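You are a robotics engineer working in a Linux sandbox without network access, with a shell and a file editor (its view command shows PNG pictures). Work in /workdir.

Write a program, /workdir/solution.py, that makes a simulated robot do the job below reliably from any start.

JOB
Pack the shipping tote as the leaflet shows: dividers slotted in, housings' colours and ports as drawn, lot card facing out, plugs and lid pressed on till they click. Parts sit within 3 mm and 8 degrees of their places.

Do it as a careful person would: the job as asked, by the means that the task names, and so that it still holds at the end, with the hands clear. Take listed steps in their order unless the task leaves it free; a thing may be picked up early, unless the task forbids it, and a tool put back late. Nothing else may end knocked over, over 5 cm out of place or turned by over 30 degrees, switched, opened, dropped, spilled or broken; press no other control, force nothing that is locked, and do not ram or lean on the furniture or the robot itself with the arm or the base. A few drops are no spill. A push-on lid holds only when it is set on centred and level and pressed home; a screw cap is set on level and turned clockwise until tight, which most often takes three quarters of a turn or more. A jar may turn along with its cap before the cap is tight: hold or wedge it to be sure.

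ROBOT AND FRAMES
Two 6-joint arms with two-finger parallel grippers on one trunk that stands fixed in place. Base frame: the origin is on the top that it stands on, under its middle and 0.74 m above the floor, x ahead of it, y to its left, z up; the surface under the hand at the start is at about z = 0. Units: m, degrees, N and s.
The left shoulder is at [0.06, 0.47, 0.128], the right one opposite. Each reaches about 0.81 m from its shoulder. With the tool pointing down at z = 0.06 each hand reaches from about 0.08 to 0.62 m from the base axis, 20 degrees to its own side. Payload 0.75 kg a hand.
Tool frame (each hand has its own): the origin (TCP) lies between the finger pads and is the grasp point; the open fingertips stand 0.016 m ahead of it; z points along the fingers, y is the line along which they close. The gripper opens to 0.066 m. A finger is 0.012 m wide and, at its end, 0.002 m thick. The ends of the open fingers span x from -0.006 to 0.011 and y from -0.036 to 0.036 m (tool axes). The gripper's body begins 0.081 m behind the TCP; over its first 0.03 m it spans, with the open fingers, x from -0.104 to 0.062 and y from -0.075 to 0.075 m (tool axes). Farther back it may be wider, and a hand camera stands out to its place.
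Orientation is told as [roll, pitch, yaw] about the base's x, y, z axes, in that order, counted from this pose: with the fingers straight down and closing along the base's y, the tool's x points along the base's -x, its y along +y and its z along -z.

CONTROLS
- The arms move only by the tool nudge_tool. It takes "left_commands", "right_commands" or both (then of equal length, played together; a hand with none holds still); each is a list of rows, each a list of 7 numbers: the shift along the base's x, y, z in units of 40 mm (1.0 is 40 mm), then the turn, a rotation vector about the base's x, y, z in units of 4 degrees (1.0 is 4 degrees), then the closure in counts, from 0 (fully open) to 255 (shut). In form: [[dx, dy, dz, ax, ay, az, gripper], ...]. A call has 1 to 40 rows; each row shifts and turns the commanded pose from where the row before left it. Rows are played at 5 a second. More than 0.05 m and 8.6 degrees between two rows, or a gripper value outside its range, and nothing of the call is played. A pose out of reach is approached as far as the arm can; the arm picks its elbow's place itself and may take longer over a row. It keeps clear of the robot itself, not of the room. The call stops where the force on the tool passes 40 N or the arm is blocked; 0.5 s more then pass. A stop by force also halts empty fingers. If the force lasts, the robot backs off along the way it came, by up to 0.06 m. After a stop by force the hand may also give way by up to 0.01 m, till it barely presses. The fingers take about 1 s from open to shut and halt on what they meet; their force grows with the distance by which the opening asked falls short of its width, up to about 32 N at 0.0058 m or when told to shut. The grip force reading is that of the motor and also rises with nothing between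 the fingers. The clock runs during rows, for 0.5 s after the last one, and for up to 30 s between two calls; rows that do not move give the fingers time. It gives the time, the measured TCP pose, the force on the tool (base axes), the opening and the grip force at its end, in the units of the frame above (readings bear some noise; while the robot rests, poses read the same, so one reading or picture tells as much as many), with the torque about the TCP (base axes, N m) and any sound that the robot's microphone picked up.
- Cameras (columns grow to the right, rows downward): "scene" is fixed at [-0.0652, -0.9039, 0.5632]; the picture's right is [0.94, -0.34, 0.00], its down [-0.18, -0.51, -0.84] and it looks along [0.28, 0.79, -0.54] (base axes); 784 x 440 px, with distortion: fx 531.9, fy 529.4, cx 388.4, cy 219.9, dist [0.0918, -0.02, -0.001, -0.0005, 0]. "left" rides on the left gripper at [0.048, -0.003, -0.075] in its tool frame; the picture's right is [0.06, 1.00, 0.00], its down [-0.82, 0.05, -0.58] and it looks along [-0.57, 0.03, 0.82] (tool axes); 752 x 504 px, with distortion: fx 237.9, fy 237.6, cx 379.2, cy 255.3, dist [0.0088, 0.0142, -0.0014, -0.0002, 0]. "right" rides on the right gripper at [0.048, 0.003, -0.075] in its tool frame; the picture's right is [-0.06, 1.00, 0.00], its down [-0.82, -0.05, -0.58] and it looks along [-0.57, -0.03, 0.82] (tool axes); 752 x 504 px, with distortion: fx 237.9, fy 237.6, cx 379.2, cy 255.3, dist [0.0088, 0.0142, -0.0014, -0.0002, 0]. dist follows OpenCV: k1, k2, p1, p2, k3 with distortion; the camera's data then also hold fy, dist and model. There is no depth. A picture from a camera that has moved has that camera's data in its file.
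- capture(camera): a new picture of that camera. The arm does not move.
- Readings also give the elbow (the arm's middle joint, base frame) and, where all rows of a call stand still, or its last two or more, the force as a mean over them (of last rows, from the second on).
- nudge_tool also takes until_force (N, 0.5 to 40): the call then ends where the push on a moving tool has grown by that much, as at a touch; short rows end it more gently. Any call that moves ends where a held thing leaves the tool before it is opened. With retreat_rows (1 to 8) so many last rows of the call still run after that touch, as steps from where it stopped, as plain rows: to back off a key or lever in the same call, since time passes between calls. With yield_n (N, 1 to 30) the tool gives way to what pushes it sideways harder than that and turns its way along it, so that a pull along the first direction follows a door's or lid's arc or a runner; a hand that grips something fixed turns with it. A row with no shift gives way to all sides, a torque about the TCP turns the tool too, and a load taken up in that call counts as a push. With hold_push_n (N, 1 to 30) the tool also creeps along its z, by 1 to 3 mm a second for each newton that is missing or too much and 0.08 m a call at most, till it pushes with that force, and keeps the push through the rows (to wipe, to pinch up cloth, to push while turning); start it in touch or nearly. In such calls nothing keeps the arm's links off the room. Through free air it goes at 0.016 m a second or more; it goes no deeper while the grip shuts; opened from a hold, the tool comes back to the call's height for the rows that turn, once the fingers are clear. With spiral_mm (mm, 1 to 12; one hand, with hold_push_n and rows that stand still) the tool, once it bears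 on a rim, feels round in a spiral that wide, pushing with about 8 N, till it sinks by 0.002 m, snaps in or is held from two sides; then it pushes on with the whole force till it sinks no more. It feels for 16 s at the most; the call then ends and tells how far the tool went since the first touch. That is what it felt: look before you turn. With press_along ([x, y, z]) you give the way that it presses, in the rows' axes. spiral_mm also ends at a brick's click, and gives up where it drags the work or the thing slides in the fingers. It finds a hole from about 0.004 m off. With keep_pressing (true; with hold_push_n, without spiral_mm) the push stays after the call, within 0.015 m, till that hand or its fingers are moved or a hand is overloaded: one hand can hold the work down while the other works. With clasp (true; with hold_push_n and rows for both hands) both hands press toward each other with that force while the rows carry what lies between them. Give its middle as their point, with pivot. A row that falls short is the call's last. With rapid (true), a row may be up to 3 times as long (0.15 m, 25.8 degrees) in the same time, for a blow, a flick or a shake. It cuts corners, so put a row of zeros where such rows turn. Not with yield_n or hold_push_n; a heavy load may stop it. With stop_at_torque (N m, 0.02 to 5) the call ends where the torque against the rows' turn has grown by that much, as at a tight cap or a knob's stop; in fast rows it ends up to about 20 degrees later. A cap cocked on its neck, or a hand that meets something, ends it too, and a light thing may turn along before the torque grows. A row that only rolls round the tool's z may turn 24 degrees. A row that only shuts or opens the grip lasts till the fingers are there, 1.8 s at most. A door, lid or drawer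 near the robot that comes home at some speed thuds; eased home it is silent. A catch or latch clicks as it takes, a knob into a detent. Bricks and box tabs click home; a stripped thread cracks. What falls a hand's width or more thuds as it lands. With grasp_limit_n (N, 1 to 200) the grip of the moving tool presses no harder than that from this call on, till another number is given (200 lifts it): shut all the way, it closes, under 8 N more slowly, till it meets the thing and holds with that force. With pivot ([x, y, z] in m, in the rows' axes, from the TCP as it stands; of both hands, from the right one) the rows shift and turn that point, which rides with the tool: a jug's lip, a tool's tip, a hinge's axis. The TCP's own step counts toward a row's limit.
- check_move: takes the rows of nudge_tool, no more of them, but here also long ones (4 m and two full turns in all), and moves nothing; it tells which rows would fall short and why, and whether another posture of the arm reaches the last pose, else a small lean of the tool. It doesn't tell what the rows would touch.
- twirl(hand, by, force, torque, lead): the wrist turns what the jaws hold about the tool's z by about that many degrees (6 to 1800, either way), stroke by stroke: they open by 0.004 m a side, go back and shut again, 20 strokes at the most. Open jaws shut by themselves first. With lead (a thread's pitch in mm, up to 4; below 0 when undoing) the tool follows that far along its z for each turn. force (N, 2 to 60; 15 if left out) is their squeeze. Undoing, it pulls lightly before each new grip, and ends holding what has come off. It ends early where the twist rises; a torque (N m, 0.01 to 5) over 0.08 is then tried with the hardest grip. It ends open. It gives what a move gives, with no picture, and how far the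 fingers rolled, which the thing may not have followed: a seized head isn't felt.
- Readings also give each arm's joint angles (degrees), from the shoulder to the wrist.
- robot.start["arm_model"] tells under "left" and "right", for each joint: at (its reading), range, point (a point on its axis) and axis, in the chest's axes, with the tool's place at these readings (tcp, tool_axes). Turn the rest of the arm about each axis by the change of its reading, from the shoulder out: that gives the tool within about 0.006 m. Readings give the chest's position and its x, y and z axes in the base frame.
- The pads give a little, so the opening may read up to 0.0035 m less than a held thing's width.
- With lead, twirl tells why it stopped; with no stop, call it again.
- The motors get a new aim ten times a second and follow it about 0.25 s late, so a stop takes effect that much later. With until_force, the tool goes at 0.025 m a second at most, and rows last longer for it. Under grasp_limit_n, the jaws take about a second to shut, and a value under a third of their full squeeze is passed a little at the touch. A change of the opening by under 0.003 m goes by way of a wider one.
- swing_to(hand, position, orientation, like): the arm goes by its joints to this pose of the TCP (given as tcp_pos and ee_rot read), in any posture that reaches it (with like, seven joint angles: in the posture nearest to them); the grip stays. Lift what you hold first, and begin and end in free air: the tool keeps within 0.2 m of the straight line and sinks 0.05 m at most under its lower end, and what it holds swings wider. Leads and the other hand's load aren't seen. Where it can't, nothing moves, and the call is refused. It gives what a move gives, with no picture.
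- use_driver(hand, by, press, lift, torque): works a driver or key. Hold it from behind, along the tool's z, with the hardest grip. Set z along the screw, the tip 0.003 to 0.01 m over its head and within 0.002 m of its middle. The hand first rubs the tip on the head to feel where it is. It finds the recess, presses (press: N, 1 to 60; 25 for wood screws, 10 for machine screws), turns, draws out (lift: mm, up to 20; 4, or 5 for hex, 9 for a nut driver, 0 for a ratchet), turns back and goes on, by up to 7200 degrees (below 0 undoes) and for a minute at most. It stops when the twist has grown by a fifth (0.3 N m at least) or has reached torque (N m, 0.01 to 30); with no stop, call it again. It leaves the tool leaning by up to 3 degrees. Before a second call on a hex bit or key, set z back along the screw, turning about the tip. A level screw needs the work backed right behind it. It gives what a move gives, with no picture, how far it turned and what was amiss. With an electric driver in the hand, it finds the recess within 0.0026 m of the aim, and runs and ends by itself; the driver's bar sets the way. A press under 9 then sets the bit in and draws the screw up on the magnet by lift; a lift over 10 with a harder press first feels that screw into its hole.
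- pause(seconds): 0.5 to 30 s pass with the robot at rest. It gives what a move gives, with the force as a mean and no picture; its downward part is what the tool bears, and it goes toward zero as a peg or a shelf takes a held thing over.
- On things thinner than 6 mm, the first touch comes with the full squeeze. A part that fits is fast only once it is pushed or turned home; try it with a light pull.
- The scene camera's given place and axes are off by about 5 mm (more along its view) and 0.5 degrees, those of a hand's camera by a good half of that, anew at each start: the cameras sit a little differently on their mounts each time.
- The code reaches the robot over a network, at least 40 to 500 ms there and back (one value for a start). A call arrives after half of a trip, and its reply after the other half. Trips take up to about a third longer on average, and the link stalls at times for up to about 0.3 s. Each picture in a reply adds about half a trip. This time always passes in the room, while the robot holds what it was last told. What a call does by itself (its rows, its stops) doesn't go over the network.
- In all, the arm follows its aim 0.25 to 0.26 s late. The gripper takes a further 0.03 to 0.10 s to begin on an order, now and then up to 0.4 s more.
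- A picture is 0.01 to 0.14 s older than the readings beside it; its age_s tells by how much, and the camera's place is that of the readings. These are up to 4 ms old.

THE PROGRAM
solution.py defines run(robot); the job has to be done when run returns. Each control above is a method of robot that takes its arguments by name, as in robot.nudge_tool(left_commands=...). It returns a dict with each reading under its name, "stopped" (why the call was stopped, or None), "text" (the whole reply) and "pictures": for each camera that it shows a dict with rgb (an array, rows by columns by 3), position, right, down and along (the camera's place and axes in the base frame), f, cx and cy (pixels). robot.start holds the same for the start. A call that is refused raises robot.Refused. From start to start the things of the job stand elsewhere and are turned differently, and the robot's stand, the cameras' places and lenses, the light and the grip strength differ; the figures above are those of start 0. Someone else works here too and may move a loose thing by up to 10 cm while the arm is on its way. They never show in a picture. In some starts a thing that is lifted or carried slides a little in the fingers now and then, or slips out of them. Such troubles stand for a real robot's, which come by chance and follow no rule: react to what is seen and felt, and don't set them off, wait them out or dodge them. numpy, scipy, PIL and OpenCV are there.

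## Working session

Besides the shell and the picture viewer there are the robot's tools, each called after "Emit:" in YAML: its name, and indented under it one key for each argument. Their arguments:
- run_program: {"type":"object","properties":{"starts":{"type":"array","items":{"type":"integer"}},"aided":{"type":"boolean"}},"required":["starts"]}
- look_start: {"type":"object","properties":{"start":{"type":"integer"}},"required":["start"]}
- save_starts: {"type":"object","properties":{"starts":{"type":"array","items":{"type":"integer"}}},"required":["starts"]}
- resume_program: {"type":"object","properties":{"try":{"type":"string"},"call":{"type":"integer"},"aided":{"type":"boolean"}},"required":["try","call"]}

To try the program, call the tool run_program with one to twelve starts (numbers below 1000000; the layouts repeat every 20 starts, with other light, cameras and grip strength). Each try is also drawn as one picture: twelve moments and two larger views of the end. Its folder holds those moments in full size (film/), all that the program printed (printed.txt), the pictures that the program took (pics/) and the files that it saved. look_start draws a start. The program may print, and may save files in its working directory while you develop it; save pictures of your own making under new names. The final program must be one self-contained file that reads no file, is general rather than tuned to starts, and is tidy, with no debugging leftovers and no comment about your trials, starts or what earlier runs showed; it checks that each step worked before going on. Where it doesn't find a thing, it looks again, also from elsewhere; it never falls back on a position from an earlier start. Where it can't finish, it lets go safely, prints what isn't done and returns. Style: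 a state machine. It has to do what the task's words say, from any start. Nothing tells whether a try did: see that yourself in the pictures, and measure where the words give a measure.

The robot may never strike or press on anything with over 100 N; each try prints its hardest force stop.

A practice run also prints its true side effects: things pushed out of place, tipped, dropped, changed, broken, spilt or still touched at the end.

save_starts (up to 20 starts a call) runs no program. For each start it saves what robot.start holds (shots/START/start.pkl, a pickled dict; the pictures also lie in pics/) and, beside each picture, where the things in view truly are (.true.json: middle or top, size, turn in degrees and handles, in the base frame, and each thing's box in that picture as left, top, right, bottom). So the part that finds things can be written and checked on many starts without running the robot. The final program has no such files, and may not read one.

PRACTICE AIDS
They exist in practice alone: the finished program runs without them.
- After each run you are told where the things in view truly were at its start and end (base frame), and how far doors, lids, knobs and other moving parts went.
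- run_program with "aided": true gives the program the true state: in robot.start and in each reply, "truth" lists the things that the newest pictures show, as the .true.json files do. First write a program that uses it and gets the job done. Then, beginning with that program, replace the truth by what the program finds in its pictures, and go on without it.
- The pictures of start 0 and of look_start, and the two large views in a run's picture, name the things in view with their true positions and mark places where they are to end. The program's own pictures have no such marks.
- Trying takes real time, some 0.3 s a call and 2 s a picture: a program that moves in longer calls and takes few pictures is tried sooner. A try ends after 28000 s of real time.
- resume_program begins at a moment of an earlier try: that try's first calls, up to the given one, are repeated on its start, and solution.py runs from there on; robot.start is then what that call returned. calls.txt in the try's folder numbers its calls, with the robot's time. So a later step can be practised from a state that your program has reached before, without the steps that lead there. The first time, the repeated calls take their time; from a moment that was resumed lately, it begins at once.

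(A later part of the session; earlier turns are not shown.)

Emit:
run_program:
  starts: [5,6,7,8]
  aided: true

```text
start 5: the program ran to its end; ended at 143 s after 83 calls; force stops 0; side effects: none; picture: runs/013_start5/film.png
truly, at the start (base frame, m): shipping tote middle [0.282, 0.068, 0.025], turned 94.0 degrees; long divider middle [0.254, 0.35, 0.021], turned -72.0 degrees; short divider middle [0.222, 0.34, 0.021], turned -72.0 degrees; short divider middle [0.19, 0.33, 0.021], turned -72.0 degrees; lot card middle [0.157, 0.319, 0.025], turned -72.0 degrees; valve housing middle [0.227, -0.259, 0.011], turned -20.0 degrees; valve housing middle [0.167, -0.129, 0.011], turned 59.0 degrees; valve housing middle [0.118, -0.244, 0.011], turned 35.0 degrees; valve housing middle [0.141, 0.104, 0.011], turned 105.0 degrees; valve housing middle [0.242, -0.125, 0.011], turned 79.0 degrees; valve housing middle [0.053, -0.162, 0.011], turned 23.0 degrees; port plug middle [0.195, -0.189, 0.011], turned 175.0 degrees; port plug middle [0.498, -0.382, 0.011], turned -166.0 degrees; port plug middle [0.454, -0.353, 0.011], turned -64.0 degrees; port plug middle [0.338, -0.243, 0.011], turned -156.0 degrees; port plug middle [0.338, -0.14, 0.011], turned -68.0 degrees
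truly, at the end (base frame, m): shipping tote middle [0.281, 0.065, 0.025], turned 95.0 degrees; long divider middle [0.254, 0.35, 0.021], turned -72.0 degrees; short divider middle [0.222, 0.34, 0.021], turned -72.0 degrees; short divider middle [0.19, 0.33, 0.021], turned -72.0 degrees; lot card middle [0.157, 0.319, 0.025], turned -72.0 degrees; valve housing middle [0.24, 0.061, 0.015], turned 94.0 degrees; valve housing middle [0.167, -0.129, 0.011], turned 59.0 degrees; valve housing middle [0.118, -0.244, 0.011], turned 35.0 degrees; valve housing middle [0.288, 0.065, 0.023], turned 96.0 degrees; valve housing middle [0.242, -0.125, 0.011], turned 79.0 degrees; valve housing middle [0.053, -0.162, 0.011], turned 23.0 degrees; port plug middle [0.195, -0.189, 0.011], turned 175.0 degrees; port plug middle [0.498, -0.382, 0.011], turned -166.0 degrees; port plug middle [0.11, -0.345, 0.011], turned -2.0 degrees; port plug middle [0.454, -0.353, 0.011], turned -64.0 degrees; port plug middle [0.338, -0.243, 0.011], turned -156.0 degrees
CRASH Trouble('the left arm was stopped: stopped in row 9 (left hand): the held thing left the tool; the commanded pose is now the measured one')

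start 6: the program ran to its end; ended at 286 s after 153 calls; force stops 0; side effects: none; picture: runs/013_start6/film.png
truly, at the start (base frame, m): shipping tote middle [0.268, 0.027, 0.025], turned -102.0 degrees; long divider middle [0.217, 0.311, 0.021], turned -76.0 degrees; short divider middle [0.184, 0.303, 0.021], turned -76.0 degrees; short divider middle [0.151, 0.294, 0.021], turned -76.0 degrees; lot card middle [0.118, 0.286, 0.025], turned -76.0 degrees; valve housing middle [0.417, -0.008, 0.011], turned 47.0 degrees; valve housing middle [0.265, -0.252, 0.011], turned -11.0 degrees; valve housing middle [0.323, -0.181, 0.011], turned 48.0 degrees; valve housing middle [0.242, -0.32, 0.011], turned -82.0 degrees; valve housing middle [0.099, -0.096, 0.011], turned 60.0 degrees; valve housing middle [0.078, -0.184, 0.011], turned -138.0 degrees; port plug middle [0.292, -0.541, 0.011], turned -174.0 degrees; port plug middle [0.422, -0.186, 0.011], turned 43.0 degrees; port plug middle [0.519, -0.313, 0.011], turned -13.0 degrees; port plug middle [0.15, -0.14, 0.011], turned 2.0 degrees; port plug middle [0.323, -0.351, 0.011], turned -30.0 degrees
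truly, at the end (base frame, m): shipping tote middle [0.272, 0.046, 0.025], turned -101.0 degrees; long divider middle [0.217, 0.311, 0.021], turned -76.0 degrees; short divider middle [0.184, 0.303, 0.021], turned -76.0 degrees; short divider middle [0.151, 0.294, 0.021], turned -76.0 degrees; lot card middle [0.118, 0.286, 0.025], turned -76.0 degrees; valve housing middle [0.417, -0.008, 0.011], turned 47.0 degrees; valve housing middle [0.314, 0.046, 0.018], turned -103.0 degrees; valve housing middle [0.323, -0.181, 0.011], turned 48.0 degrees; valve housing middle [0.248, 0.052, 0.015], turned -101.0 degrees; valve housing middle [0.099, -0.096, 0.011], turned 60.0 degrees; valve housing middle [0.078, -0.184, 0.011], turned -138.0 degrees; port plug middle [0.292, -0.541, 0.011], turned -174.0 degrees; port plug middle [0.422, -0.186, 0.011], turned 43.0 degrees; port plug middle [0.519, -0.313, 0.011], turned -13.0 degrees; port plug middle [0.317, 0.057, 0.034], turned -30.0 degrees; port plug middle [0.323, -0.351, 0.011], turned -30.0 degrees
CRASH Trouble('not found')

start 7: the program ran to its end; ended at 475 s after 209 calls; force stops 0; side effects: none; picture: runs/013_start7/film.png
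truly, at the start (base frame, m): shipping tote middle [0.21, 0.102, 0.025], turned 104.0 degrees; long divider middle [0.345, 0.37, 0.021], turned -79.0 degrees; short divider middle [0.311, 0.363, 0.021], turned -79.0 degrees; short divider middle [0.278, 0.356, 0.021], turned -79.0 degrees; lot card middle [0.245, 0.35, 0.025], turned -79.0 degrees; valve housing middle [0.318, -0.225, 0.011], turned 66.0 degrees; valve housing middle [0.314, -0.087, 0.011], turned 98.0 degrees; valve housing middle [0.206, -0.222, 0.011], turned 81.0 degrees; valve housing middle [0.416, -0.124, 0.011], turned 154.0 degrees; valve housing middle [0.523, -0.281, 0.011], turned 96.0 degrees; port plug middle [0.195, -0.126, 0.011], turned 32.0 degrees; port plug middle [0.458, -0.383, 0.011], turned 57.0 degrees; port plug middle [0.183, -0.392, 0.011], turned 129.0 degrees; port plug middle [0.339, -0.53, 0.011], turned -23.0 degrees; port plug middle [0.377, -0.3, 0.011], turned 60.0 degrees; port plug middle [0.46, -0.293, 0.011], turned -111.0 degrees
truly, at the end (base frame, m): shipping tote middle [0.215, 0.089, 0.025], turned 104.0 degrees; long divider middle [0.343, 0.369, 0.021], turned -79.0 degrees; short divider middle [0.31, 0.363, 0.021], turned -79.0 degrees; short divider middle [0.277, 0.356, 0.021], turned -79.0 degrees; lot card middle [0.284, 0.106, 0.028], turned 104.0 degrees; valve housing middle [0.318, -0.225, 0.011], turned 66.0 degrees; valve housing middle [0.416, -0.124, 0.011], turned 154.0 degrees; valve housing middle [0.523, -0.281, 0.011], turned 96.0 degrees; port plug middle [0.195, -0.126, 0.011], turned 32.0 degrees; port plug middle [0.458, -0.383, 0.011], turned 57.0 degrees; port plug middle [0.183, -0.392, 0.011], turned 129.0 degrees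; port plug middle [0.46, -0.293, 0.011], turned -111.0 degrees; tote lid middle [0.206, 0.087, 0.057], turned -76.0 degrees; divider holder middle [0.293, 0.36, 0.008], turned -79.0 degrees; shipping tote leaflet middle [0.599, 0.021, 0.133], turned -85.0 degrees

start 8: the program ran to its end; ended at 158 s after 84 calls; force stops 0; side effects: none; picture: runs/013_start8/film.png
truly, at the start (base frame, m): shipping tote middle [0.267, 0.075, 0.025], turned 90.0 degrees; long divider middle [0.247, 0.328, 0.021], turned -65.0 degrees; short divider middle [0.216, 0.313, 0.021], turned -65.0 degrees; short divider middle [0.185, 0.299, 0.021], turned -65.0 degrees; lot card middle [0.154, 0.285, 0.025], turned -65.0 degrees; valve housing middle [0.445, 0.082, 0.011], turned 152.0 degrees; valve housing middle [0.395, -0.085, 0.011], turned 157.0 degrees; valve housing middle [0.258, -0.15, 0.011], turned 53.0 degrees; valve housing middle [0.395, -0.529, 0.011], turned 21.0 degrees; valve housing middle [0.359, -0.252, 0.011], turned -158.0 degrees; valve housing middle [0.462, -0.291, 0.011], turned 174.0 degrees; port plug middle [0.227, -0.415, 0.011], turned -25.0 degrees; port plug middle [0.229, -0.502, 0.011], turned 163.0 degrees; port plug middle [0.222, -0.306, 0.011], turned 67.0 degrees; port plug middle [0.267, -0.306, 0.011], turned 78.0 degrees; port plug middle [0.387, -0.455, 0.011], turned 64.0 degrees
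truly, at the end (base frame, m): shipping tote middle [0.268, 0.074, 0.025], turned 90.0 degrees; long divider middle [0.247, 0.328, 0.021], turned -65.0 degrees; short divider middle [0.216, 0.313, 0.021], turned -65.0 degrees; short divider middle [0.185, 0.299, 0.021], turned -65.0 degrees; lot card middle [0.154, 0.285, 0.025], turned -65.0 degrees; valve housing middle [0.227, 0.074, 0.015], turned 90.0 degrees; valve housing middle [0.395, -0.085, 0.011], turned 157.0 degrees; valve housing middle [0.258, -0.15, 0.011], turned 53.0 degrees; valve housing middle [0.395, -0.529, 0.011], turned 21.0 degrees; valve housing middle [0.387, -0.212, 0.011], turned -100.0 degrees; valve housing middle [0.462, -0.291, 0.011], turned 174.0 degrees; port plug middle [0.227, -0.415, 0.011], turned -25.0 degrees; port plug middle [0.229, -0.502, 0.011], turned 163.0 degrees; port plug middle [0.222, -0.306, 0.011], turned 67.0 degrees; port plug middle [0.267, -0.306, 0.011], turned 78.0 degrees; port plug middle [0.387, -0.455, 0.011], turned 64.0 degrees
CRASH Trouble('the right arm was stopped: stopped in row 12 (right hand): the held thing left the tool; the commanded pose is now the measured one')
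```

```bash
cd /workdir; for s in 5 6 7 8; do echo S$s; grep -E 'CHOOSE|TEXT|CHECK|FAIL|Trouble|Error|hold_push' runs/013_start$s/log.txt | sed -n '/CHOOSE/,$p' | sed "s/'press_along': \[0, 0, -1\]//; s/  */ /g" | cut -c1-160; done
```

```text
S5
 50 CHOOSE t=75 purp(227,-260,10 y-20) [ 0. 33.] right cost 1.1 lean 0 
 69 TEXT ['the right tool went since the first touch: [0.0013, -0.0041, -0.0038]']
 69 at [-4.3 -1. 0.2 -1.4 -1.9 -0.3] F [0.3 2.2 4.7] w59.2 {'hold_push_n': 6, , 'spiral_mm': 3}
 74 CHECK 0.92 80 [-0.2 -0.4 -0.5 -0.7 -0.3 -0.6] 
 74 CHOOSE t=122 oran(141,103,10 y105) [ 0. -33.] left cost 0.5 lean 0 
 83 TEXT ['stopped in row 9 (left hand): the held thing left the tool; the commanded pose is now the measured one']
 raise Trouble(f"the {self.name} arm was stopped: {stopped}")
<run_path>.Trouble: the left arm was stopped: stopped in row 9 (left hand): the held thing left the tool; the commanded pose is now the measured one
S6
 50 CHOOSE t=77 purp(263,-253,10 y-12) [ 0. 33.] right cost 0.5 lean 0 
 71 TEXT ['the right tool went since the first touch: [0.0015, 0.0018, -0.0045]']
 71 at [-4.8 1.5 -0.2 -0.3 -0.2 -0.5] F [-1.4 -3.6 6.8] w59.2 {'hold_push_n': 6, , 'spiral_mm': 3}
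 76 CHECK 0.98 85 [-2.5 1.4 -1.9 -0.1 -0.4 -0.3] 
 76 CHOOSE t=125 oran(238,-321,10 y-82) [ 0. -33.] right cost 0.5 lean 0 
 93 TEXT ['the right tool went since the first touch: [-0.0007, -0.0022, -0.0037]']
 93 at [ 1. 0.5 -0. -0.3 -0.3 0. ] F [2.2 7.4 6.8] w59.4 {'hold_push_n': 6, , 'spiral_mm': 3}
 98 CHECK 0.98 85 [ 0.7 -0.4 -0.1 0.3 -0.2 -0.1] 
 98 CHOOSE t=168 plug(262,-144,12 y176) [-13. -33.] right cost 0.2 lean 0 
116 TEXT ['heard: snap']
117 TEXT ['the right tool went since the first touch: [-0.0002, 0.0036, -0.0005]']
117 at [-5.6 -0. 6.1 -0.2 0.3 0.1] F [-0.7 -2.5 7.5] w11.9 {'hold_push_n': 15, , 'spiral_mm': 3}
118 TEXT ['the right tool went since the first touch: [0.0011, 0.0037, -0.0002]']
118 at [-9.8 0.2 5.7 -0.1 0.4 0.1] F [-0.1 5. 11.4] w11.9 {'hold_push_n': 15, , 'spiral_mm': 3}
123 tote right FAIL 0.47 83
123 CHECK 0.07 4 [-2.1 1.5 -0.3 -1.8 1. -0. ] 
123 CHOOSE t=236 plug(149,-139,12 y108) [-13. 33.] right cost 0.7 lean 15 
141 TEXT ['the right tool went since the first touch: [0.0006, 0.0068, -0.0062]', 'heard: snap', 'stopped in row 6 (right hand): it sank and bears again, or is 
141 at [-11.6 0.8 0.8 0.6 2. 0.6] F [-1.4 -2.1 3.8] w12.2 {'hold_push_n': 15, , 'spiral_mm': 3}
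146 tote right FAIL 0.67 116
146 CHECK 0.00 0 [0. 0. 0. 0. 0. 0.] 
149 tote left FAIL 0.68 178
151 tote left FAIL 0.69 108
153 tote left FAIL 0.69 106
 raise Trouble("not found")
<run_path>.Trouble: not found
S7
 50 CHOOSE t=85 purp(319,-85,10 y97) [ 0. 33.] right cost 1.8 lean 15 
 68 TEXT ['the right tool went since the first touch: [-0.001, -0.0053, -0.0034]']
 68 at [-3.1 0.9 0.9 -0.4 0.4 0.2] F [ 0.8 -0.7 4.2] w59.6 {'hold_push_n': 6, , 'spiral_mm': 3}
 73 CHECK 0.96 88 [ 0.1 0.4 0.1 -0.4 -0. 0.6] 
 73 CHOOSE t=134 oran(210,-220,10 y81) [ 0. -33.] right cost 3.1 lean 15 
 94 TEXT ['the right tool went since the first touch: [0.0008, 0.0018, -0.0002]']
 94 at [ 5. -0.5 -0.2 -0.8 -0.8 0.7] F [0.8 4.9 5.2] w59.6 {'hold_push_n': 6, , 'spiral_mm': 3}
 99 CHECK 1.00 68 [-0.4 0.4 -0.5 1.4 -0.8 -0.1] 
 99 CHOOSE t=190 plug(384,-298,12 y117) [-13. 33.] right cost 0.8 lean 0 
118 TEXT ['heard: snap']
119 TEXT ['the right tool went since the first touch: [0.0008, -0.0021, -0.0007]']
119 at [-2.7 -0.3 5.9 -1. -0.4 -1.1] F [1.2 7.4 7.7] w12.2 {'hold_push_n': 15, , 'spiral_mm': 3}
120 TEXT ['the right tool went since the first touch: [0.0004, -0.0026, -0.0001]']
120 at [-5.4 0.1 5.5 -0.8 -0.2 -0.6] F [0.8 7. 8.6] w12.2 {'hold_push_n': 15, , 'spiral_mm': 3}
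125 CHECK 0.76 41 [-3. -0.6 2.1 2.3 -1.2 -0. ] 
125 CHOOSE t=266 plug(345,-528,12 y71) [-13. -33.] right cost 0.8 lean 15 
144 TEXT ['the right tool went since the first touch: [0.0003, 0.001, -0.0012]']
144 at [ 4.5 -0.7 5.9 -0.1 -1.5 -0.4] F [2.4 6. 9.3] w11.8 {'hold_push_n': 15, , 'spiral_mm': 3}
145 TEXT ['the right tool went since the first touch: [-0.0003, -0.0042, -0.0002]']
145 at [ 0.1 0.9 5.8 0.1 -1.5 -0.4] F [2.1 7. 8.4] w11.8 {'hold_push_n': 15, , 'spiral_mm': 3}
150 CHECK 0.30 18 [-0.3 -0. 0.4 2. 4.2 0. ] 
155 CHOOSE t=350 lot (247,351,24 y-81) [ 0. -80.2] left cost 1.3 lean 0 
172 held right 0.00 0 [0. 0. 0. 0. 0. 0.] FAIL
175 TEXT ['the left tool went since the first touch: [-0.0056, 0.0032, -0.0118]', 'stopped in row 6 (left hand): it sank and bears again, or is held from two si
175 at [ 1.6 2.3 6.4 -1.8 2.5 -0.2] F [-0.4 0. 1.4] w1.1 {'hold_push_n': 4, , 'spiral_mm': 3}
176 TEXT ['the left tool went since the first touch: [0.0003, 0.0004, -0.0002]']
176 at [ 0.3 1.7 6.4 -2. 3.1 -0.3] F [-0.9 -0.1 4.2] w1.1 {'hold_push_n': 4, , 'spiral_mm': 3}
181 CHECK 1.00 20 [-0.2 -0.3 0. 0.4 -0.3 0.5] 
181 CHOOSE t=416 lid(508,438,8 y55) [0. 0.] left cost 0.0 lean 0 
192 tote left FAIL 0.00 0
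192 tote left FAIL 0.00 0
195 tote left FAIL 0.00 0
195 tote left FAIL 0.00 0
204 TEXT ['the left tool went since the first touch: [-0.003, 0.0021, -0.0065]', 'heard: snap', 'stopped in row 6 (left hand): it sank and bears again, or is he
204 at [-0.8 2.9 -0.7 1.7 0.2 0. ] F [-0.4 -0.3 1.3] w17.4 {'hold_push_n': 25, , 'spiral_mm': 3}
209 tote left FAIL 0.26 63
209 CHECK 1.00 97 [-8.1 -0.6 0.4 0.2 0.5 0. ] 
S8
 50 CHOOSE t=95 purp(445,75,8 y152) [ 0. 33.] left cost 0.6 lean 0 
 70 at [-1.7 -1.7 0.1 0. 0.5 0.2] F [0.7 0. 6. ] w59.5 {'hold_push_n': 6, }
 75 CHECK 0.91 79 [-0.4 -0.3 -0. 0.6 0.3 -0. ] 
 75 CHOOSE t=137 oran(359,-256,10 y-157) [ 0. -33.] right cost 2.4 lean 15 
 84 TEXT ['heard: thud', 'stopped in row 12 (right hand): the held thing left the tool; the commanded pose is now the measured one']
 raise Trouble(f"the {self.name} arm was stopped: {stopped}")
<run_path>.Trouble: the right arm was stopped: stopped in row 12 (right hand): the held thing left the tool; the commanded pose is now the measured one
```

```bash
cd /workdir && cat > lg <<'E'
#!/bin/bash
# lg run from to
awk -v a=$2 -v b=$3 '$1+0>=a && $1+0<=b' /workdir/runs/$1/log.txt | sed "s/'press_along': \[0, 0, -1\]//; s/  */ /g; s/hold_push_n/push/" | cut -c1-${4:-150}
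E
chmod +x lg; ./lg 013_start6 99 141; ./lg 013_start8 76 84;  ./lg 013_start5 75 83
```

```text
100 measure right 0.83 48 [-2.2 0.9 0.6 0.1 -0.1 -0. ] 
102 measure right 0.71 60 [-0.4 0.2 0.7 -0. 0. -0. ] 
104 grip 11.9
106 at [-1. -0.5 58. -1.6 -1.6 0.1] F [2.4 6.4 1.4] w11.9 
107 tote right 1.00 122 [-1.4 -1.1 0.2 -0.1 0.1 -0.1]
107 held right 0.89 31 [-2.2 0.3 6.5 0.3 -6.5 -0. ] 
108 at [ 1.1 -0.1 14.8 -0.1 -0.2 0.3] F [ 1.1 5.4 -0.6] w11.9 
109 tote right 0.97 62 [-0. 0. 0.1 -0. 0.1 -0. ]
109 held right 0.94 32 [ 0.1 0.1 0.6 0.3 -0.8 0. ] 
110 at [ 1. 1. 13.1 -0.2 -0.3 -0.1] F [-0.3 0. 1.7] w11.9 
111 at [ 1.3 0.9 11. -0.4 -0.5 0.2] F [-0.2 -3.4 3.8] w11.9 
112 at [ 0.2 1.1 10.7 -0.5 -0.1 -0.4] F [ 0. -0.9 6.2] w11.9 
113 at [ 0.2 1.1 9.9 -0.6 -0.2 -0.2] F [-0.1 -3.9 6. ] w11.9 
114 at [ 0.1 0.9 9.9 -0.1 -0.2 -0.1] F [ 0.1 -1.4 6.3] w11.9 
115 at [ 0.1 0.9 9.8 -0.1 -0.2 -0.1] F [ 1.2 -2.8 6. ] w11.9 
116 TEXT ['heard: snap']
116 at [-2.4 0.7 6.8 -0.2 0.2 0. ] F [-1.5 -3. 10.4] w11.9 
117 TEXT ['the right tool went since the first touch: [-0.0002, 0.0036, -0.0005]']
117 at [-5.6 -0. 6.1 -0.2 0.3 0.1] F [-0.7 -2.5 7.5] w11.9 {'push': 15, , 'spiral_mm': 3}
118 TEXT ['the right tool went since the first touch: [0.0011, 0.0037, -0.0002]']
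118 at [-9.8 0.2 5.7 -0.1 0.4 0.1] F [-0.1 5. 11.4] w11.9 {'push': 15, , 'spiral_mm': 3}
119 at [-9.9 0.6 6.5 -0.2 0.6 0.4] F [-0.4 -2.5 -1.7] w11.9 
120 at [-11. 0.4 7.2 -0.2 0.9 0.4] F [ 0.8 -0.5 -0.7] w18.0 
123 tote right FAIL 0.47 83
123 CHECK 0.07 4 [-2.1 1.5 -0.3 -1.8 1. -0. ] 
123 CHOOSE t=236 plug(149,-139,12 y108) [-13. 33.] right cost 0.7 lean 15 
125 measure right 0.87 52 [-1. 0.4 0.8 -0.1 -0.1 0.1] 
127 measure right 0.86 76 [-0.7 0.3 1. -0.1 -0.1 -0. ] 
130 grip 12.2
132 at [ 0.4 0.5 56.8 0.4 -0.8 0.2] F [-2.4 -4.2 -1. ] w12.2 
133 tote right 0.89 119 [-0.3 -3.1 -0.4 -0.2 0. -0.1]
133 held right 0.95 37 [-1.9 0. 1. -0. -3.4 0. ] 
134 at [-0.8 -0.5 14.4 0. 0.2 -0. ] F [0.2 0.6 1.5] w12.2 
135 tote right 0.86 128 [-0.2 -0.4 0.6 0. -0.1 -0. ]
135 held right 1.00 38 [-0.1 0.1 0.3 0. -0.2 -0. ] 
136 at [ 1.3 -0.8 9.8 -0.1 -0.3 0. ] F [-0.7 -1.5 0.3] w12.2 
137 at [ 2. 0.3 7.7 -0.1 -0.6 -0.1] F [-1.6 -1.6 0.7] w12.2 
138 at [ 0.7 0.5 7.7 -0.2 -0.4 -0.2] F [-1.2 -4.4 0.2] w12.2 
139 at [ 0.2 0.1 7.8 -0.3 -0.2 -0.2] F [-0.8 -2.5 1.3] w12.2 
140 at [-4.5 1.3 7.3 0.1 1.1 -0. ] F [0.7 0.5 6.6] w12.2 
141 TEXT ['the right tool went since the first touch: [0.0006, 0.0068, -0.0062]', 'heard: snap', 'stopped in row 6 (right hand): it sank and bears aga
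141 at [-11.6 0.8 0.8 0.6 2. 0.6] F [-1.4 -2.1 3.8] w12.2 {'push': 15, , 'spiral_mm': 3}
 78 measure right 0.99 70 [ 0.1 -0.1 0.1 0.1 -0.1 0. ] 
 80 measure right 0.91 121 [-0.1 -0.2 0.8 -0. -0.1 -0. ] 
 82 grip 59.5
 84 TEXT ['heard: thud', 'stopped in row 12 (right hand): the held thing left the tool; the commanded pose is now the measured one']
 84 Traceback (most recent call last):
 84 cpu 7
 77 measure left 0.95 104 [-0.6 -0.6 0.2 -0.2 -0.1 0.2] 
 79 measure left 0.97 148 [-0.3 -0.2 0.5 -0.1 0. -0. ] 
 81 grip 59.6
 83 TEXT ['stopped in row 9 (left hand): the held thing left the tool; the commanded pose is now the measured one']
 83 at [-0.1 -1.8 63.6 0.4 0.1 0.4] F [-0.1 0.1 0.3] w0.0 
 83 Traceback (most recent call last):
 83 cpu 7
```

```bash
cd /workdir/dev && cat >> rp.py <<'E'
def fits(run,ns,out=330,path=None,m=None,tote=False,margin=15):
    "zoomed pictures of the part fits made at these calls"
    m=m or load(path or f'/workdir/runs/{run}/solution.py');m.KEEP=lambda n:False;ims=[];lab=[];f=m.View.fit
    def g(v,edges,guess,cov,screens=(),*a,**k):
        r=f(v,edges,guess,cov,screens,*a,**k)
        sh=[s for s in m.PARTS+((m.TOTE,) if tote else ()) if s.edges is edges]
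        if v.n in ns and sh:
            t=m.Thing(sh[0],r.pose);t.screens=screens;ims.append(zoom(m,v,[t],out,margin));lab.append('%d %.2f'%(v.n,r.share))
        return r
    m.View.fit=g
    try: replay(m,run,max(ns))
    except m.Trouble: pass
    m.View.fit=f
    return ims,lab
def pic(run,n):
    L=recs(run);F=[f for f in picfiles(run) if '/000_' not in f];assert L[n][0]=='capture'
    return gam(cv2.imread(F[sum(l[0]=='capture' for l in L[:n])]))
E
rm -f ../v/m.png; python3 -c "
from rp import *
a,b=fits('013_start6',range(99,147))
mont(a,4,'../v/m.png',1,b)"
```

```text
(no output)
```

View /workdir/v/m.png

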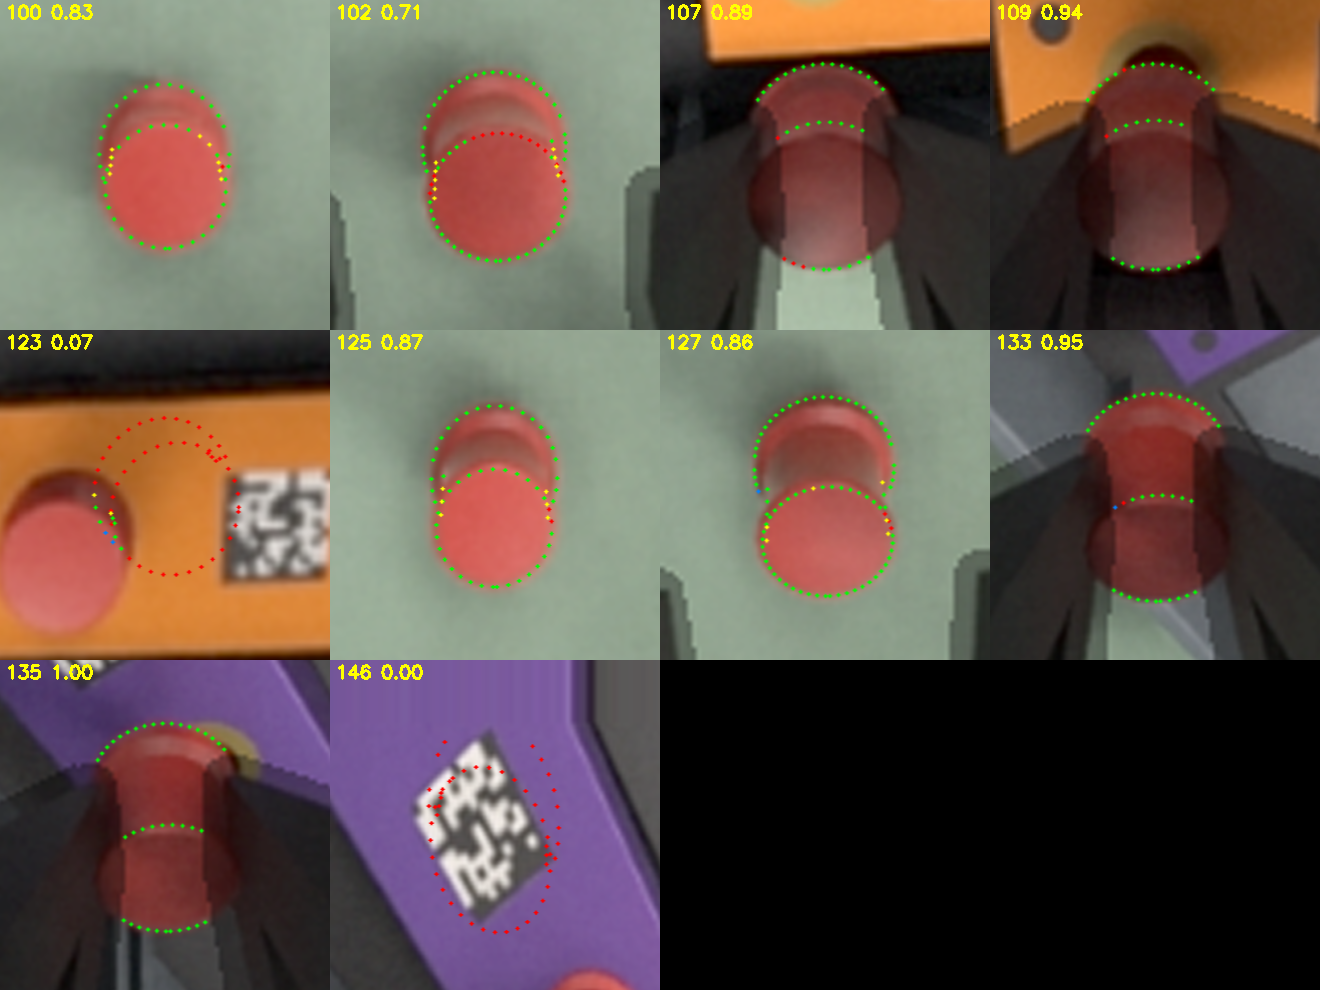

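```bash
cd /workdir && cat > dev/x5.py <<'E'
def main(robot):
    p=G['p']=Packer(robot);L,R=p.scene.arms;rng=np.random.default_rng(1);out={}
    p.surveyor.place_cameras()
    for name,pose in (('far',standing(.27,0.0,0,.1)@DOWNWARD),):
        R.follow([R.posture(raised(pose,.03))]);R.move(pose)
        base=R.aim.copy();up=R.posture(raised(pose,.012))-R.posture(pose);up=up+np.sign(up)*R.PLAY*2*(abs(up)>1e-3)
        W=np.array([0,0,0,1,1,0])*DEG
        for mode,seq in (('direct',[0*W]*2),('peck',[up*.5,up,up,up*.66,up*.33,0*W,0*W]),('wiggle',[W,W,W*.5,0*W,0*W]),('wigglefast',[W*1.5,0*W,0*W]),
                         ('degauss',[W,-W*.7,W*.5,-W*.3,W*.15,0*W,0*W]),('roll',[np.array([0,0,0,0,0,3])*DEG,0*W,0*W]),('peckW',[up*.5+W*.5,up+W,up+W,(up+W)*.66,(up+W)*.33,0*W,0*W])):
            D=[]
            for i in range(14):
                off=W*rng.normal(size=6)*.25
                R._play([base+off+s for s in seq]);D.append((off,R.q-base,difference(forward(R.shoulder,R.q),forward(R.shoulder,base+off))))
            out[name,mode]=D
    _pk.dump(out,open('out.pkl','wb'))
E
python3 build.py dev/wrap.py dev/x5.py
```

```text
(no output)
```

Emit:
run_program:
  starts: [0]
  aided: true

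```text
start 0: the program ran to its end; ended at 176 s after 106 calls; force stops 0; side effects: none; picture: runs/014_start0/film.png
truly, at the start (base frame, m): shipping tote middle [0.234, 0.033, 0.025], turned -97.0 degrees; long divider middle [0.235, 0.339, 0.021], turned -86.0 degrees; short divider middle [0.201, 0.336, 0.021], turned -86.0 degrees; short divider middle [0.167, 0.334, 0.021], turned -86.0 degrees; lot card middle [0.133, 0.331, 0.025], turned -86.0 degrees; valve housing middle [0.399, 0.082, 0.011], turned 151.0 degrees; valve housing middle [0.183, -0.396, 0.011], turned -156.0 degrees; valve housing middle [0.362, -0.169, 0.011], turned -44.0 degrees; valve housing middle [0.218, -0.501, 0.011], turned 100.0 degrees; valve housing middle [0.386, -0.016, 0.011], turned -40.0 degrees; valve housing middle [0.241, -0.197, 0.011], turned -161.0 degrees; port plug middle [0.09, -0.103, 0.011], turned -152.0 degrees; port plug middle [0.297, -0.277, 0.011], turned -121.0 degrees; port plug middle [0.401, -0.343, 0.011], turned 80.0 degrees; port plug middle [0.42, -0.124, 0.011], turned 31.0 degrees; port plug middle [0.42, -0.451, 0.011], turned 146.0 degrees
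truly, at the end (base frame, m): shipping tote middle [0.234, 0.033, 0.025], turned -97.0 degrees; long divider middle [0.235, 0.339, 0.021], turned -86.0 degrees; short divider middle [0.201, 0.336, 0.021], turned -86.0 degrees; short divider middle [0.167, 0.334, 0.021], turned -86.0 degrees; lot card middle [0.133, 0.331, 0.025], turned -86.0 degrees; valve housing middle [0.399, 0.082, 0.011], turned 151.0 degrees; valve housing middle [0.183, -0.396, 0.011], turned -156.0 degrees; valve housing middle [0.362, -0.169, 0.011], turned -44.0 degrees; valve housing middle [0.218, -0.501, 0.011], turned 100.0 degrees; valve housing middle [0.386, -0.016, 0.011], turned -40.0 degrees; valve housing middle [0.241, -0.197, 0.011], turned -161.0 degrees; port plug middle [0.09, -0.103, 0.011], turned -152.0 degrees; port plug middle [0.297, -0.277, 0.011], turned -121.0 degrees; port plug middle [0.401, -0.343, 0.011], turned 80.0 degrees; port plug middle [0.42, -0.124, 0.011], turned 31.0 degrees; port plug middle [0.42, -0.451, 0.011], turned 146.0 degrees
```

```bash
cd /workdir; python3 -c "
import pickle,numpy as np
np.set_printoptions(precision=2,suppress=True,linewidth=200)
for k,D in pickle.load(open('runs/014_start0/out.pkl','rb')).items():
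    D=np.array(D)[2:];print(k,'joint sd',((D[:,1]-D[:,0])*57.3).std(0),'mean',((D[:,1]-D[:,0])*57.3).mean(0),'tip sd',D[:,2,:3].std(0)*1e3, 'diff',np.diff(D[:,2,:3],axis=0).std(0)*707)
"
```

```text
('far', 'direct') joint sd [0.03 0.03 0.06 0.16 0.23 0.03] mean [-0.06 -0.6   0.38  0.18  0.06  0.22] tip sd [0.63 0.61 0.17] diff [0.62 0.63 0.11]
('far', 'peck') joint sd [0.02 0.1  0.35 0.07 0.23 0.08] mean [-0.09 -0.74  0.05  0.19  0.15  0.18] tip sd [0.37 0.65 1.24] diff [0.28 0.53 1.09]
('far', 'wiggle') joint sd [0.01 0.11 0.23 0.09 0.27 0.1 ] mean [-0.17 -0.38 -0.02  0.3   0.62  0.27] tip sd [0.46 0.52 0.61] diff [0.56 0.56 0.4 ]
('far', 'wigglefast') joint sd [0.01 0.02 0.09 0.12 0.22 0.04] mean [-0.18 -0.19  0.03  0.3   0.57  0.24] tip sd [0.41 0.62 0.54] diff [0.38 0.73 0.21]
('far', 'degauss') joint sd [0.02 0.03 0.16 0.05 0.14 0.05] mean [-0.22 -0.14 -0.13  0.09  0.4   0.1 ] tip sd [0.34 0.49 0.72] diff [0.32 0.52 0.53]
('far', 'roll') joint sd [0.01 0.03 0.13 0.13 0.16 0.22] mean [-0.22 -0.13 -0.17  0.01  0.37  0.33] tip sd [0.48 0.58 0.62] diff [0.47 0.64 0.42]
('far', 'peckW') joint sd [0.03 0.11 0.22 0.14 0.18 0.03] mean [-0.28 -0.63 -0.39  0.24  0.55  0.08] tip sd [0.51 0.43 0.83] diff [0.48 0.39 0.93]
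```

```bash
cd /workdir/dev && rm -f ../v/m.png; python3 -c "
from rp import *
a,b=fits('012_start0',[23,29,61,134],500,tote=True,margin=5);a=[x[60:440] for x in a]
a=[a[0],a[1],a[2],a[4]];b=[b[0],b[1],b[2],b[4]]
a+=[cv2.resize(pic('013_start6',n)[0:190,250:500],None,fx=2,fy=2) for n in (151,153)];b+=['','']
mont(a,3,'../v/m.png',1,b)
# plug radii
m=load('/workdir/runs/013_start7/solution.py');f=m.View.fit;R=[]
def g(v,edges,guess,cov,screens=(),*a,**k):
    r=f(v,edges,guess,cov,screens,*a,**k)
    if edges is m.PLUG.edges and r.share>.6 and r.pose[2,3]<.005 and m.length(v.eye-r.pose[:3,3])<.2:
        pose=r.pose;seen,out=v._visible(edges,pose,screens);at=seen['at'];P=lambda x:v.project(m.apply(pose,x));px=P(at);n=m.unit(P(at+1e-5*seen['run'])-px)[:,::-1]*(1,-1)
        n*=np.sign(((P(at+1e-5*out)-px)*n).sum(1))[:,None];gaps,found=v._match(seen,px,n,np.full(len(px),3.))
        mm=gaps/(((P(at*(1+1e-3/m.length(at[:,:2])[:,None]*(1,1,0)))-px)*n).sum(1));side=found&(abs(n[:,0])>.8);z=at[:,2]*1e3
        print(v.n,'z%.1f'%(pose[2,3]*1e3),[('%.2f'%np.mean(mm[side&k]) if (side&k).any() else '-') for k in (z>20.9,(z>9)&(z<20.9),(z>6)&(z<9))])
    return r
m.View.fit=g
for run in ('013_start7','013_start6'):
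    replay(m,run,135)
"
```

```text
101 z0.6 ['0.30', '0.97', '-0.05']
103 z0.6 ['0.21', '0.90', '-0.02']
127 z0.5 ['0.42', '0.95', '0.04']
129 z0.8 ['0.22', '0.62', '-0.05']
100 z0.3 ['0.26', '1.03', '-0.03']
102 z1.0 ['0.23', '0.96', '-0.02']
125 z0.9 ['0.16', '0.81', '-0.00']
127 z1.9 ['0.11', '0.49', '-0.13']
```

View /workdir/v/m.png

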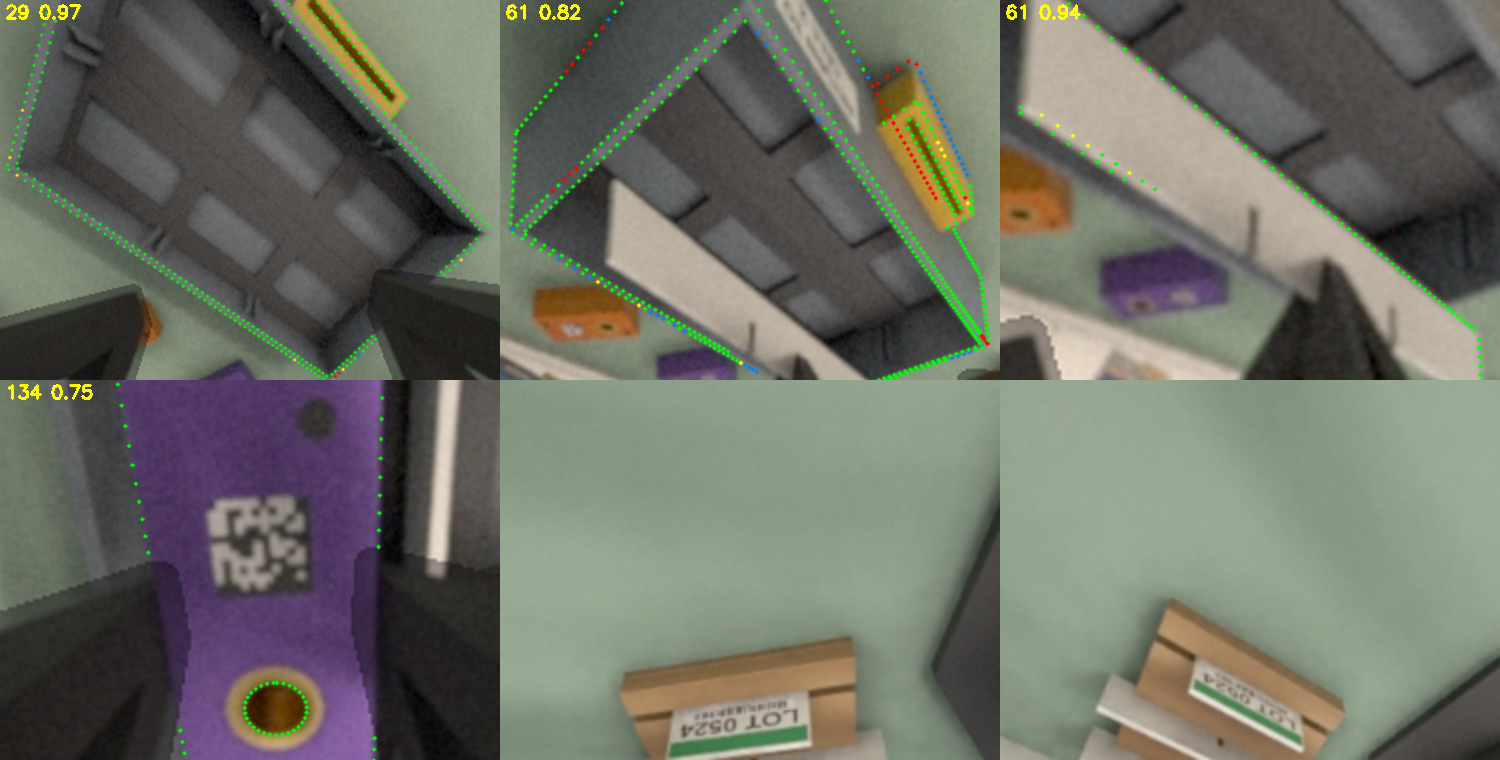

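```bash
cd /workdir/dev && python3 -c "
from rp import *
for s in (5,6,7,8):
    run=f'013_start{s}';m=load(f'/workdir/runs/{run}/solution.py');m.KEEP=lambda n:False
    np.set_printoptions(formatter={'float':lambda x:'%5.2f'%x})
    f=m.Arm._play
    def g(s,aims,**k):
        a0,q0,t0=s.aim.copy(),s.q.copy(),s.tool;r=f(s,aims,**k)
        if m.G.pop('want',0):
            R=m.turn_z(q0[0])[:3,:3];print(run[-1],m.G['r'].n,'cmd',(aims[-1]-a0)[:5]*57.3,'got',(s.q-q0)[:5]*57.3,'rtz',(s.tool-t0)[:3,3]@R*1e3,'Fz',s.force[2])
        return r
    m.Arm._play=g
    m.hook(m.Handler,'sink',None,lambda *a:m.G.update(want=1))
    try: replay(m,run)
    except m.Trouble: pass
"
```

```text
5 68 cmd [ 0.03  0.32  1.86  0.00 -1.93] got [-0.04 -0.40  1.76  0.26 -1.47] rtz [-1.70  0.47 -5.16] Fz 11.7
6 70 cmd [ 0.33  1.83  0.77  0.26 -1.16] got [ 0.01  0.17  0.02  0.12 -0.58] rtz [ 1.64  0.51 -1.77] Fz 1.0
6 92 cmd [ 0.29  0.66  0.41  0.01 -1.03] got [ 0.02  0.26  0.15 -0.01 -0.92] rtz [ 2.05  0.15 -3.19] Fz 4.8
6 116 cmd [ 0.11  0.54  0.93 -0.31 -1.45] got [-0.02  0.29  0.03  0.15 -0.82] rtz [ 2.26  0.35 -2.91] Fz 10.4
6 140 cmd [ 0.31  0.51  0.62 -0.30 -1.12] got [-0.00  0.02  0.23 -0.06 -1.58] rtz [ 4.27 -0.07 -0.39] Fz 6.6
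7 67 cmd [ 0.06  2.00  0.41 -0.09 -0.93] got [ 0.07  0.18  0.19 -0.34 -1.06] rtz [ 2.62 -0.07 -2.22] Fz 7.3
7 93 cmd [ 0.37  0.93  0.86 -0.08 -1.51] got [ 0.20  0.33  0.46 -0.35 -1.30] rtz [ 2.26  1.19 -5.23] Fz 3.8
7 118 cmd [-0.33  0.59  1.26 -0.03 -1.63] got [-0.03 -0.10  0.85  0.01 -1.07] rtz [ 0.20 -0.15 -3.34] Fz 10.9
7 143 cmd [ 0.02  1.99  1.24  0.02 -1.25] got [ 0.08 -0.07  0.59  0.35 -1.41] rtz [ 2.36  1.84 -1.70] Fz 9.3
7 174 cmd [ 0.36  0.82  1.03  0.29 -2.02] got [ 0.13  0.14  0.61  0.29 -1.33] rtz [ 1.01  1.78 -3.88] Fz 16.4
7 203 cmd [-0.02  2.28  0.84  0.26 -1.98] got [ 0.01  0.48  0.40 -0.13 -1.78] rtz [ 3.56 -0.33 -5.29] Fz 11.9
8 69 cmd [ 0.34  2.33  0.59 -0.28 -1.77] got [ 0.13  0.78  0.34 -0.01 -1.44] rtz [ 1.62  1.05 -7.46] Fz 1.4
```

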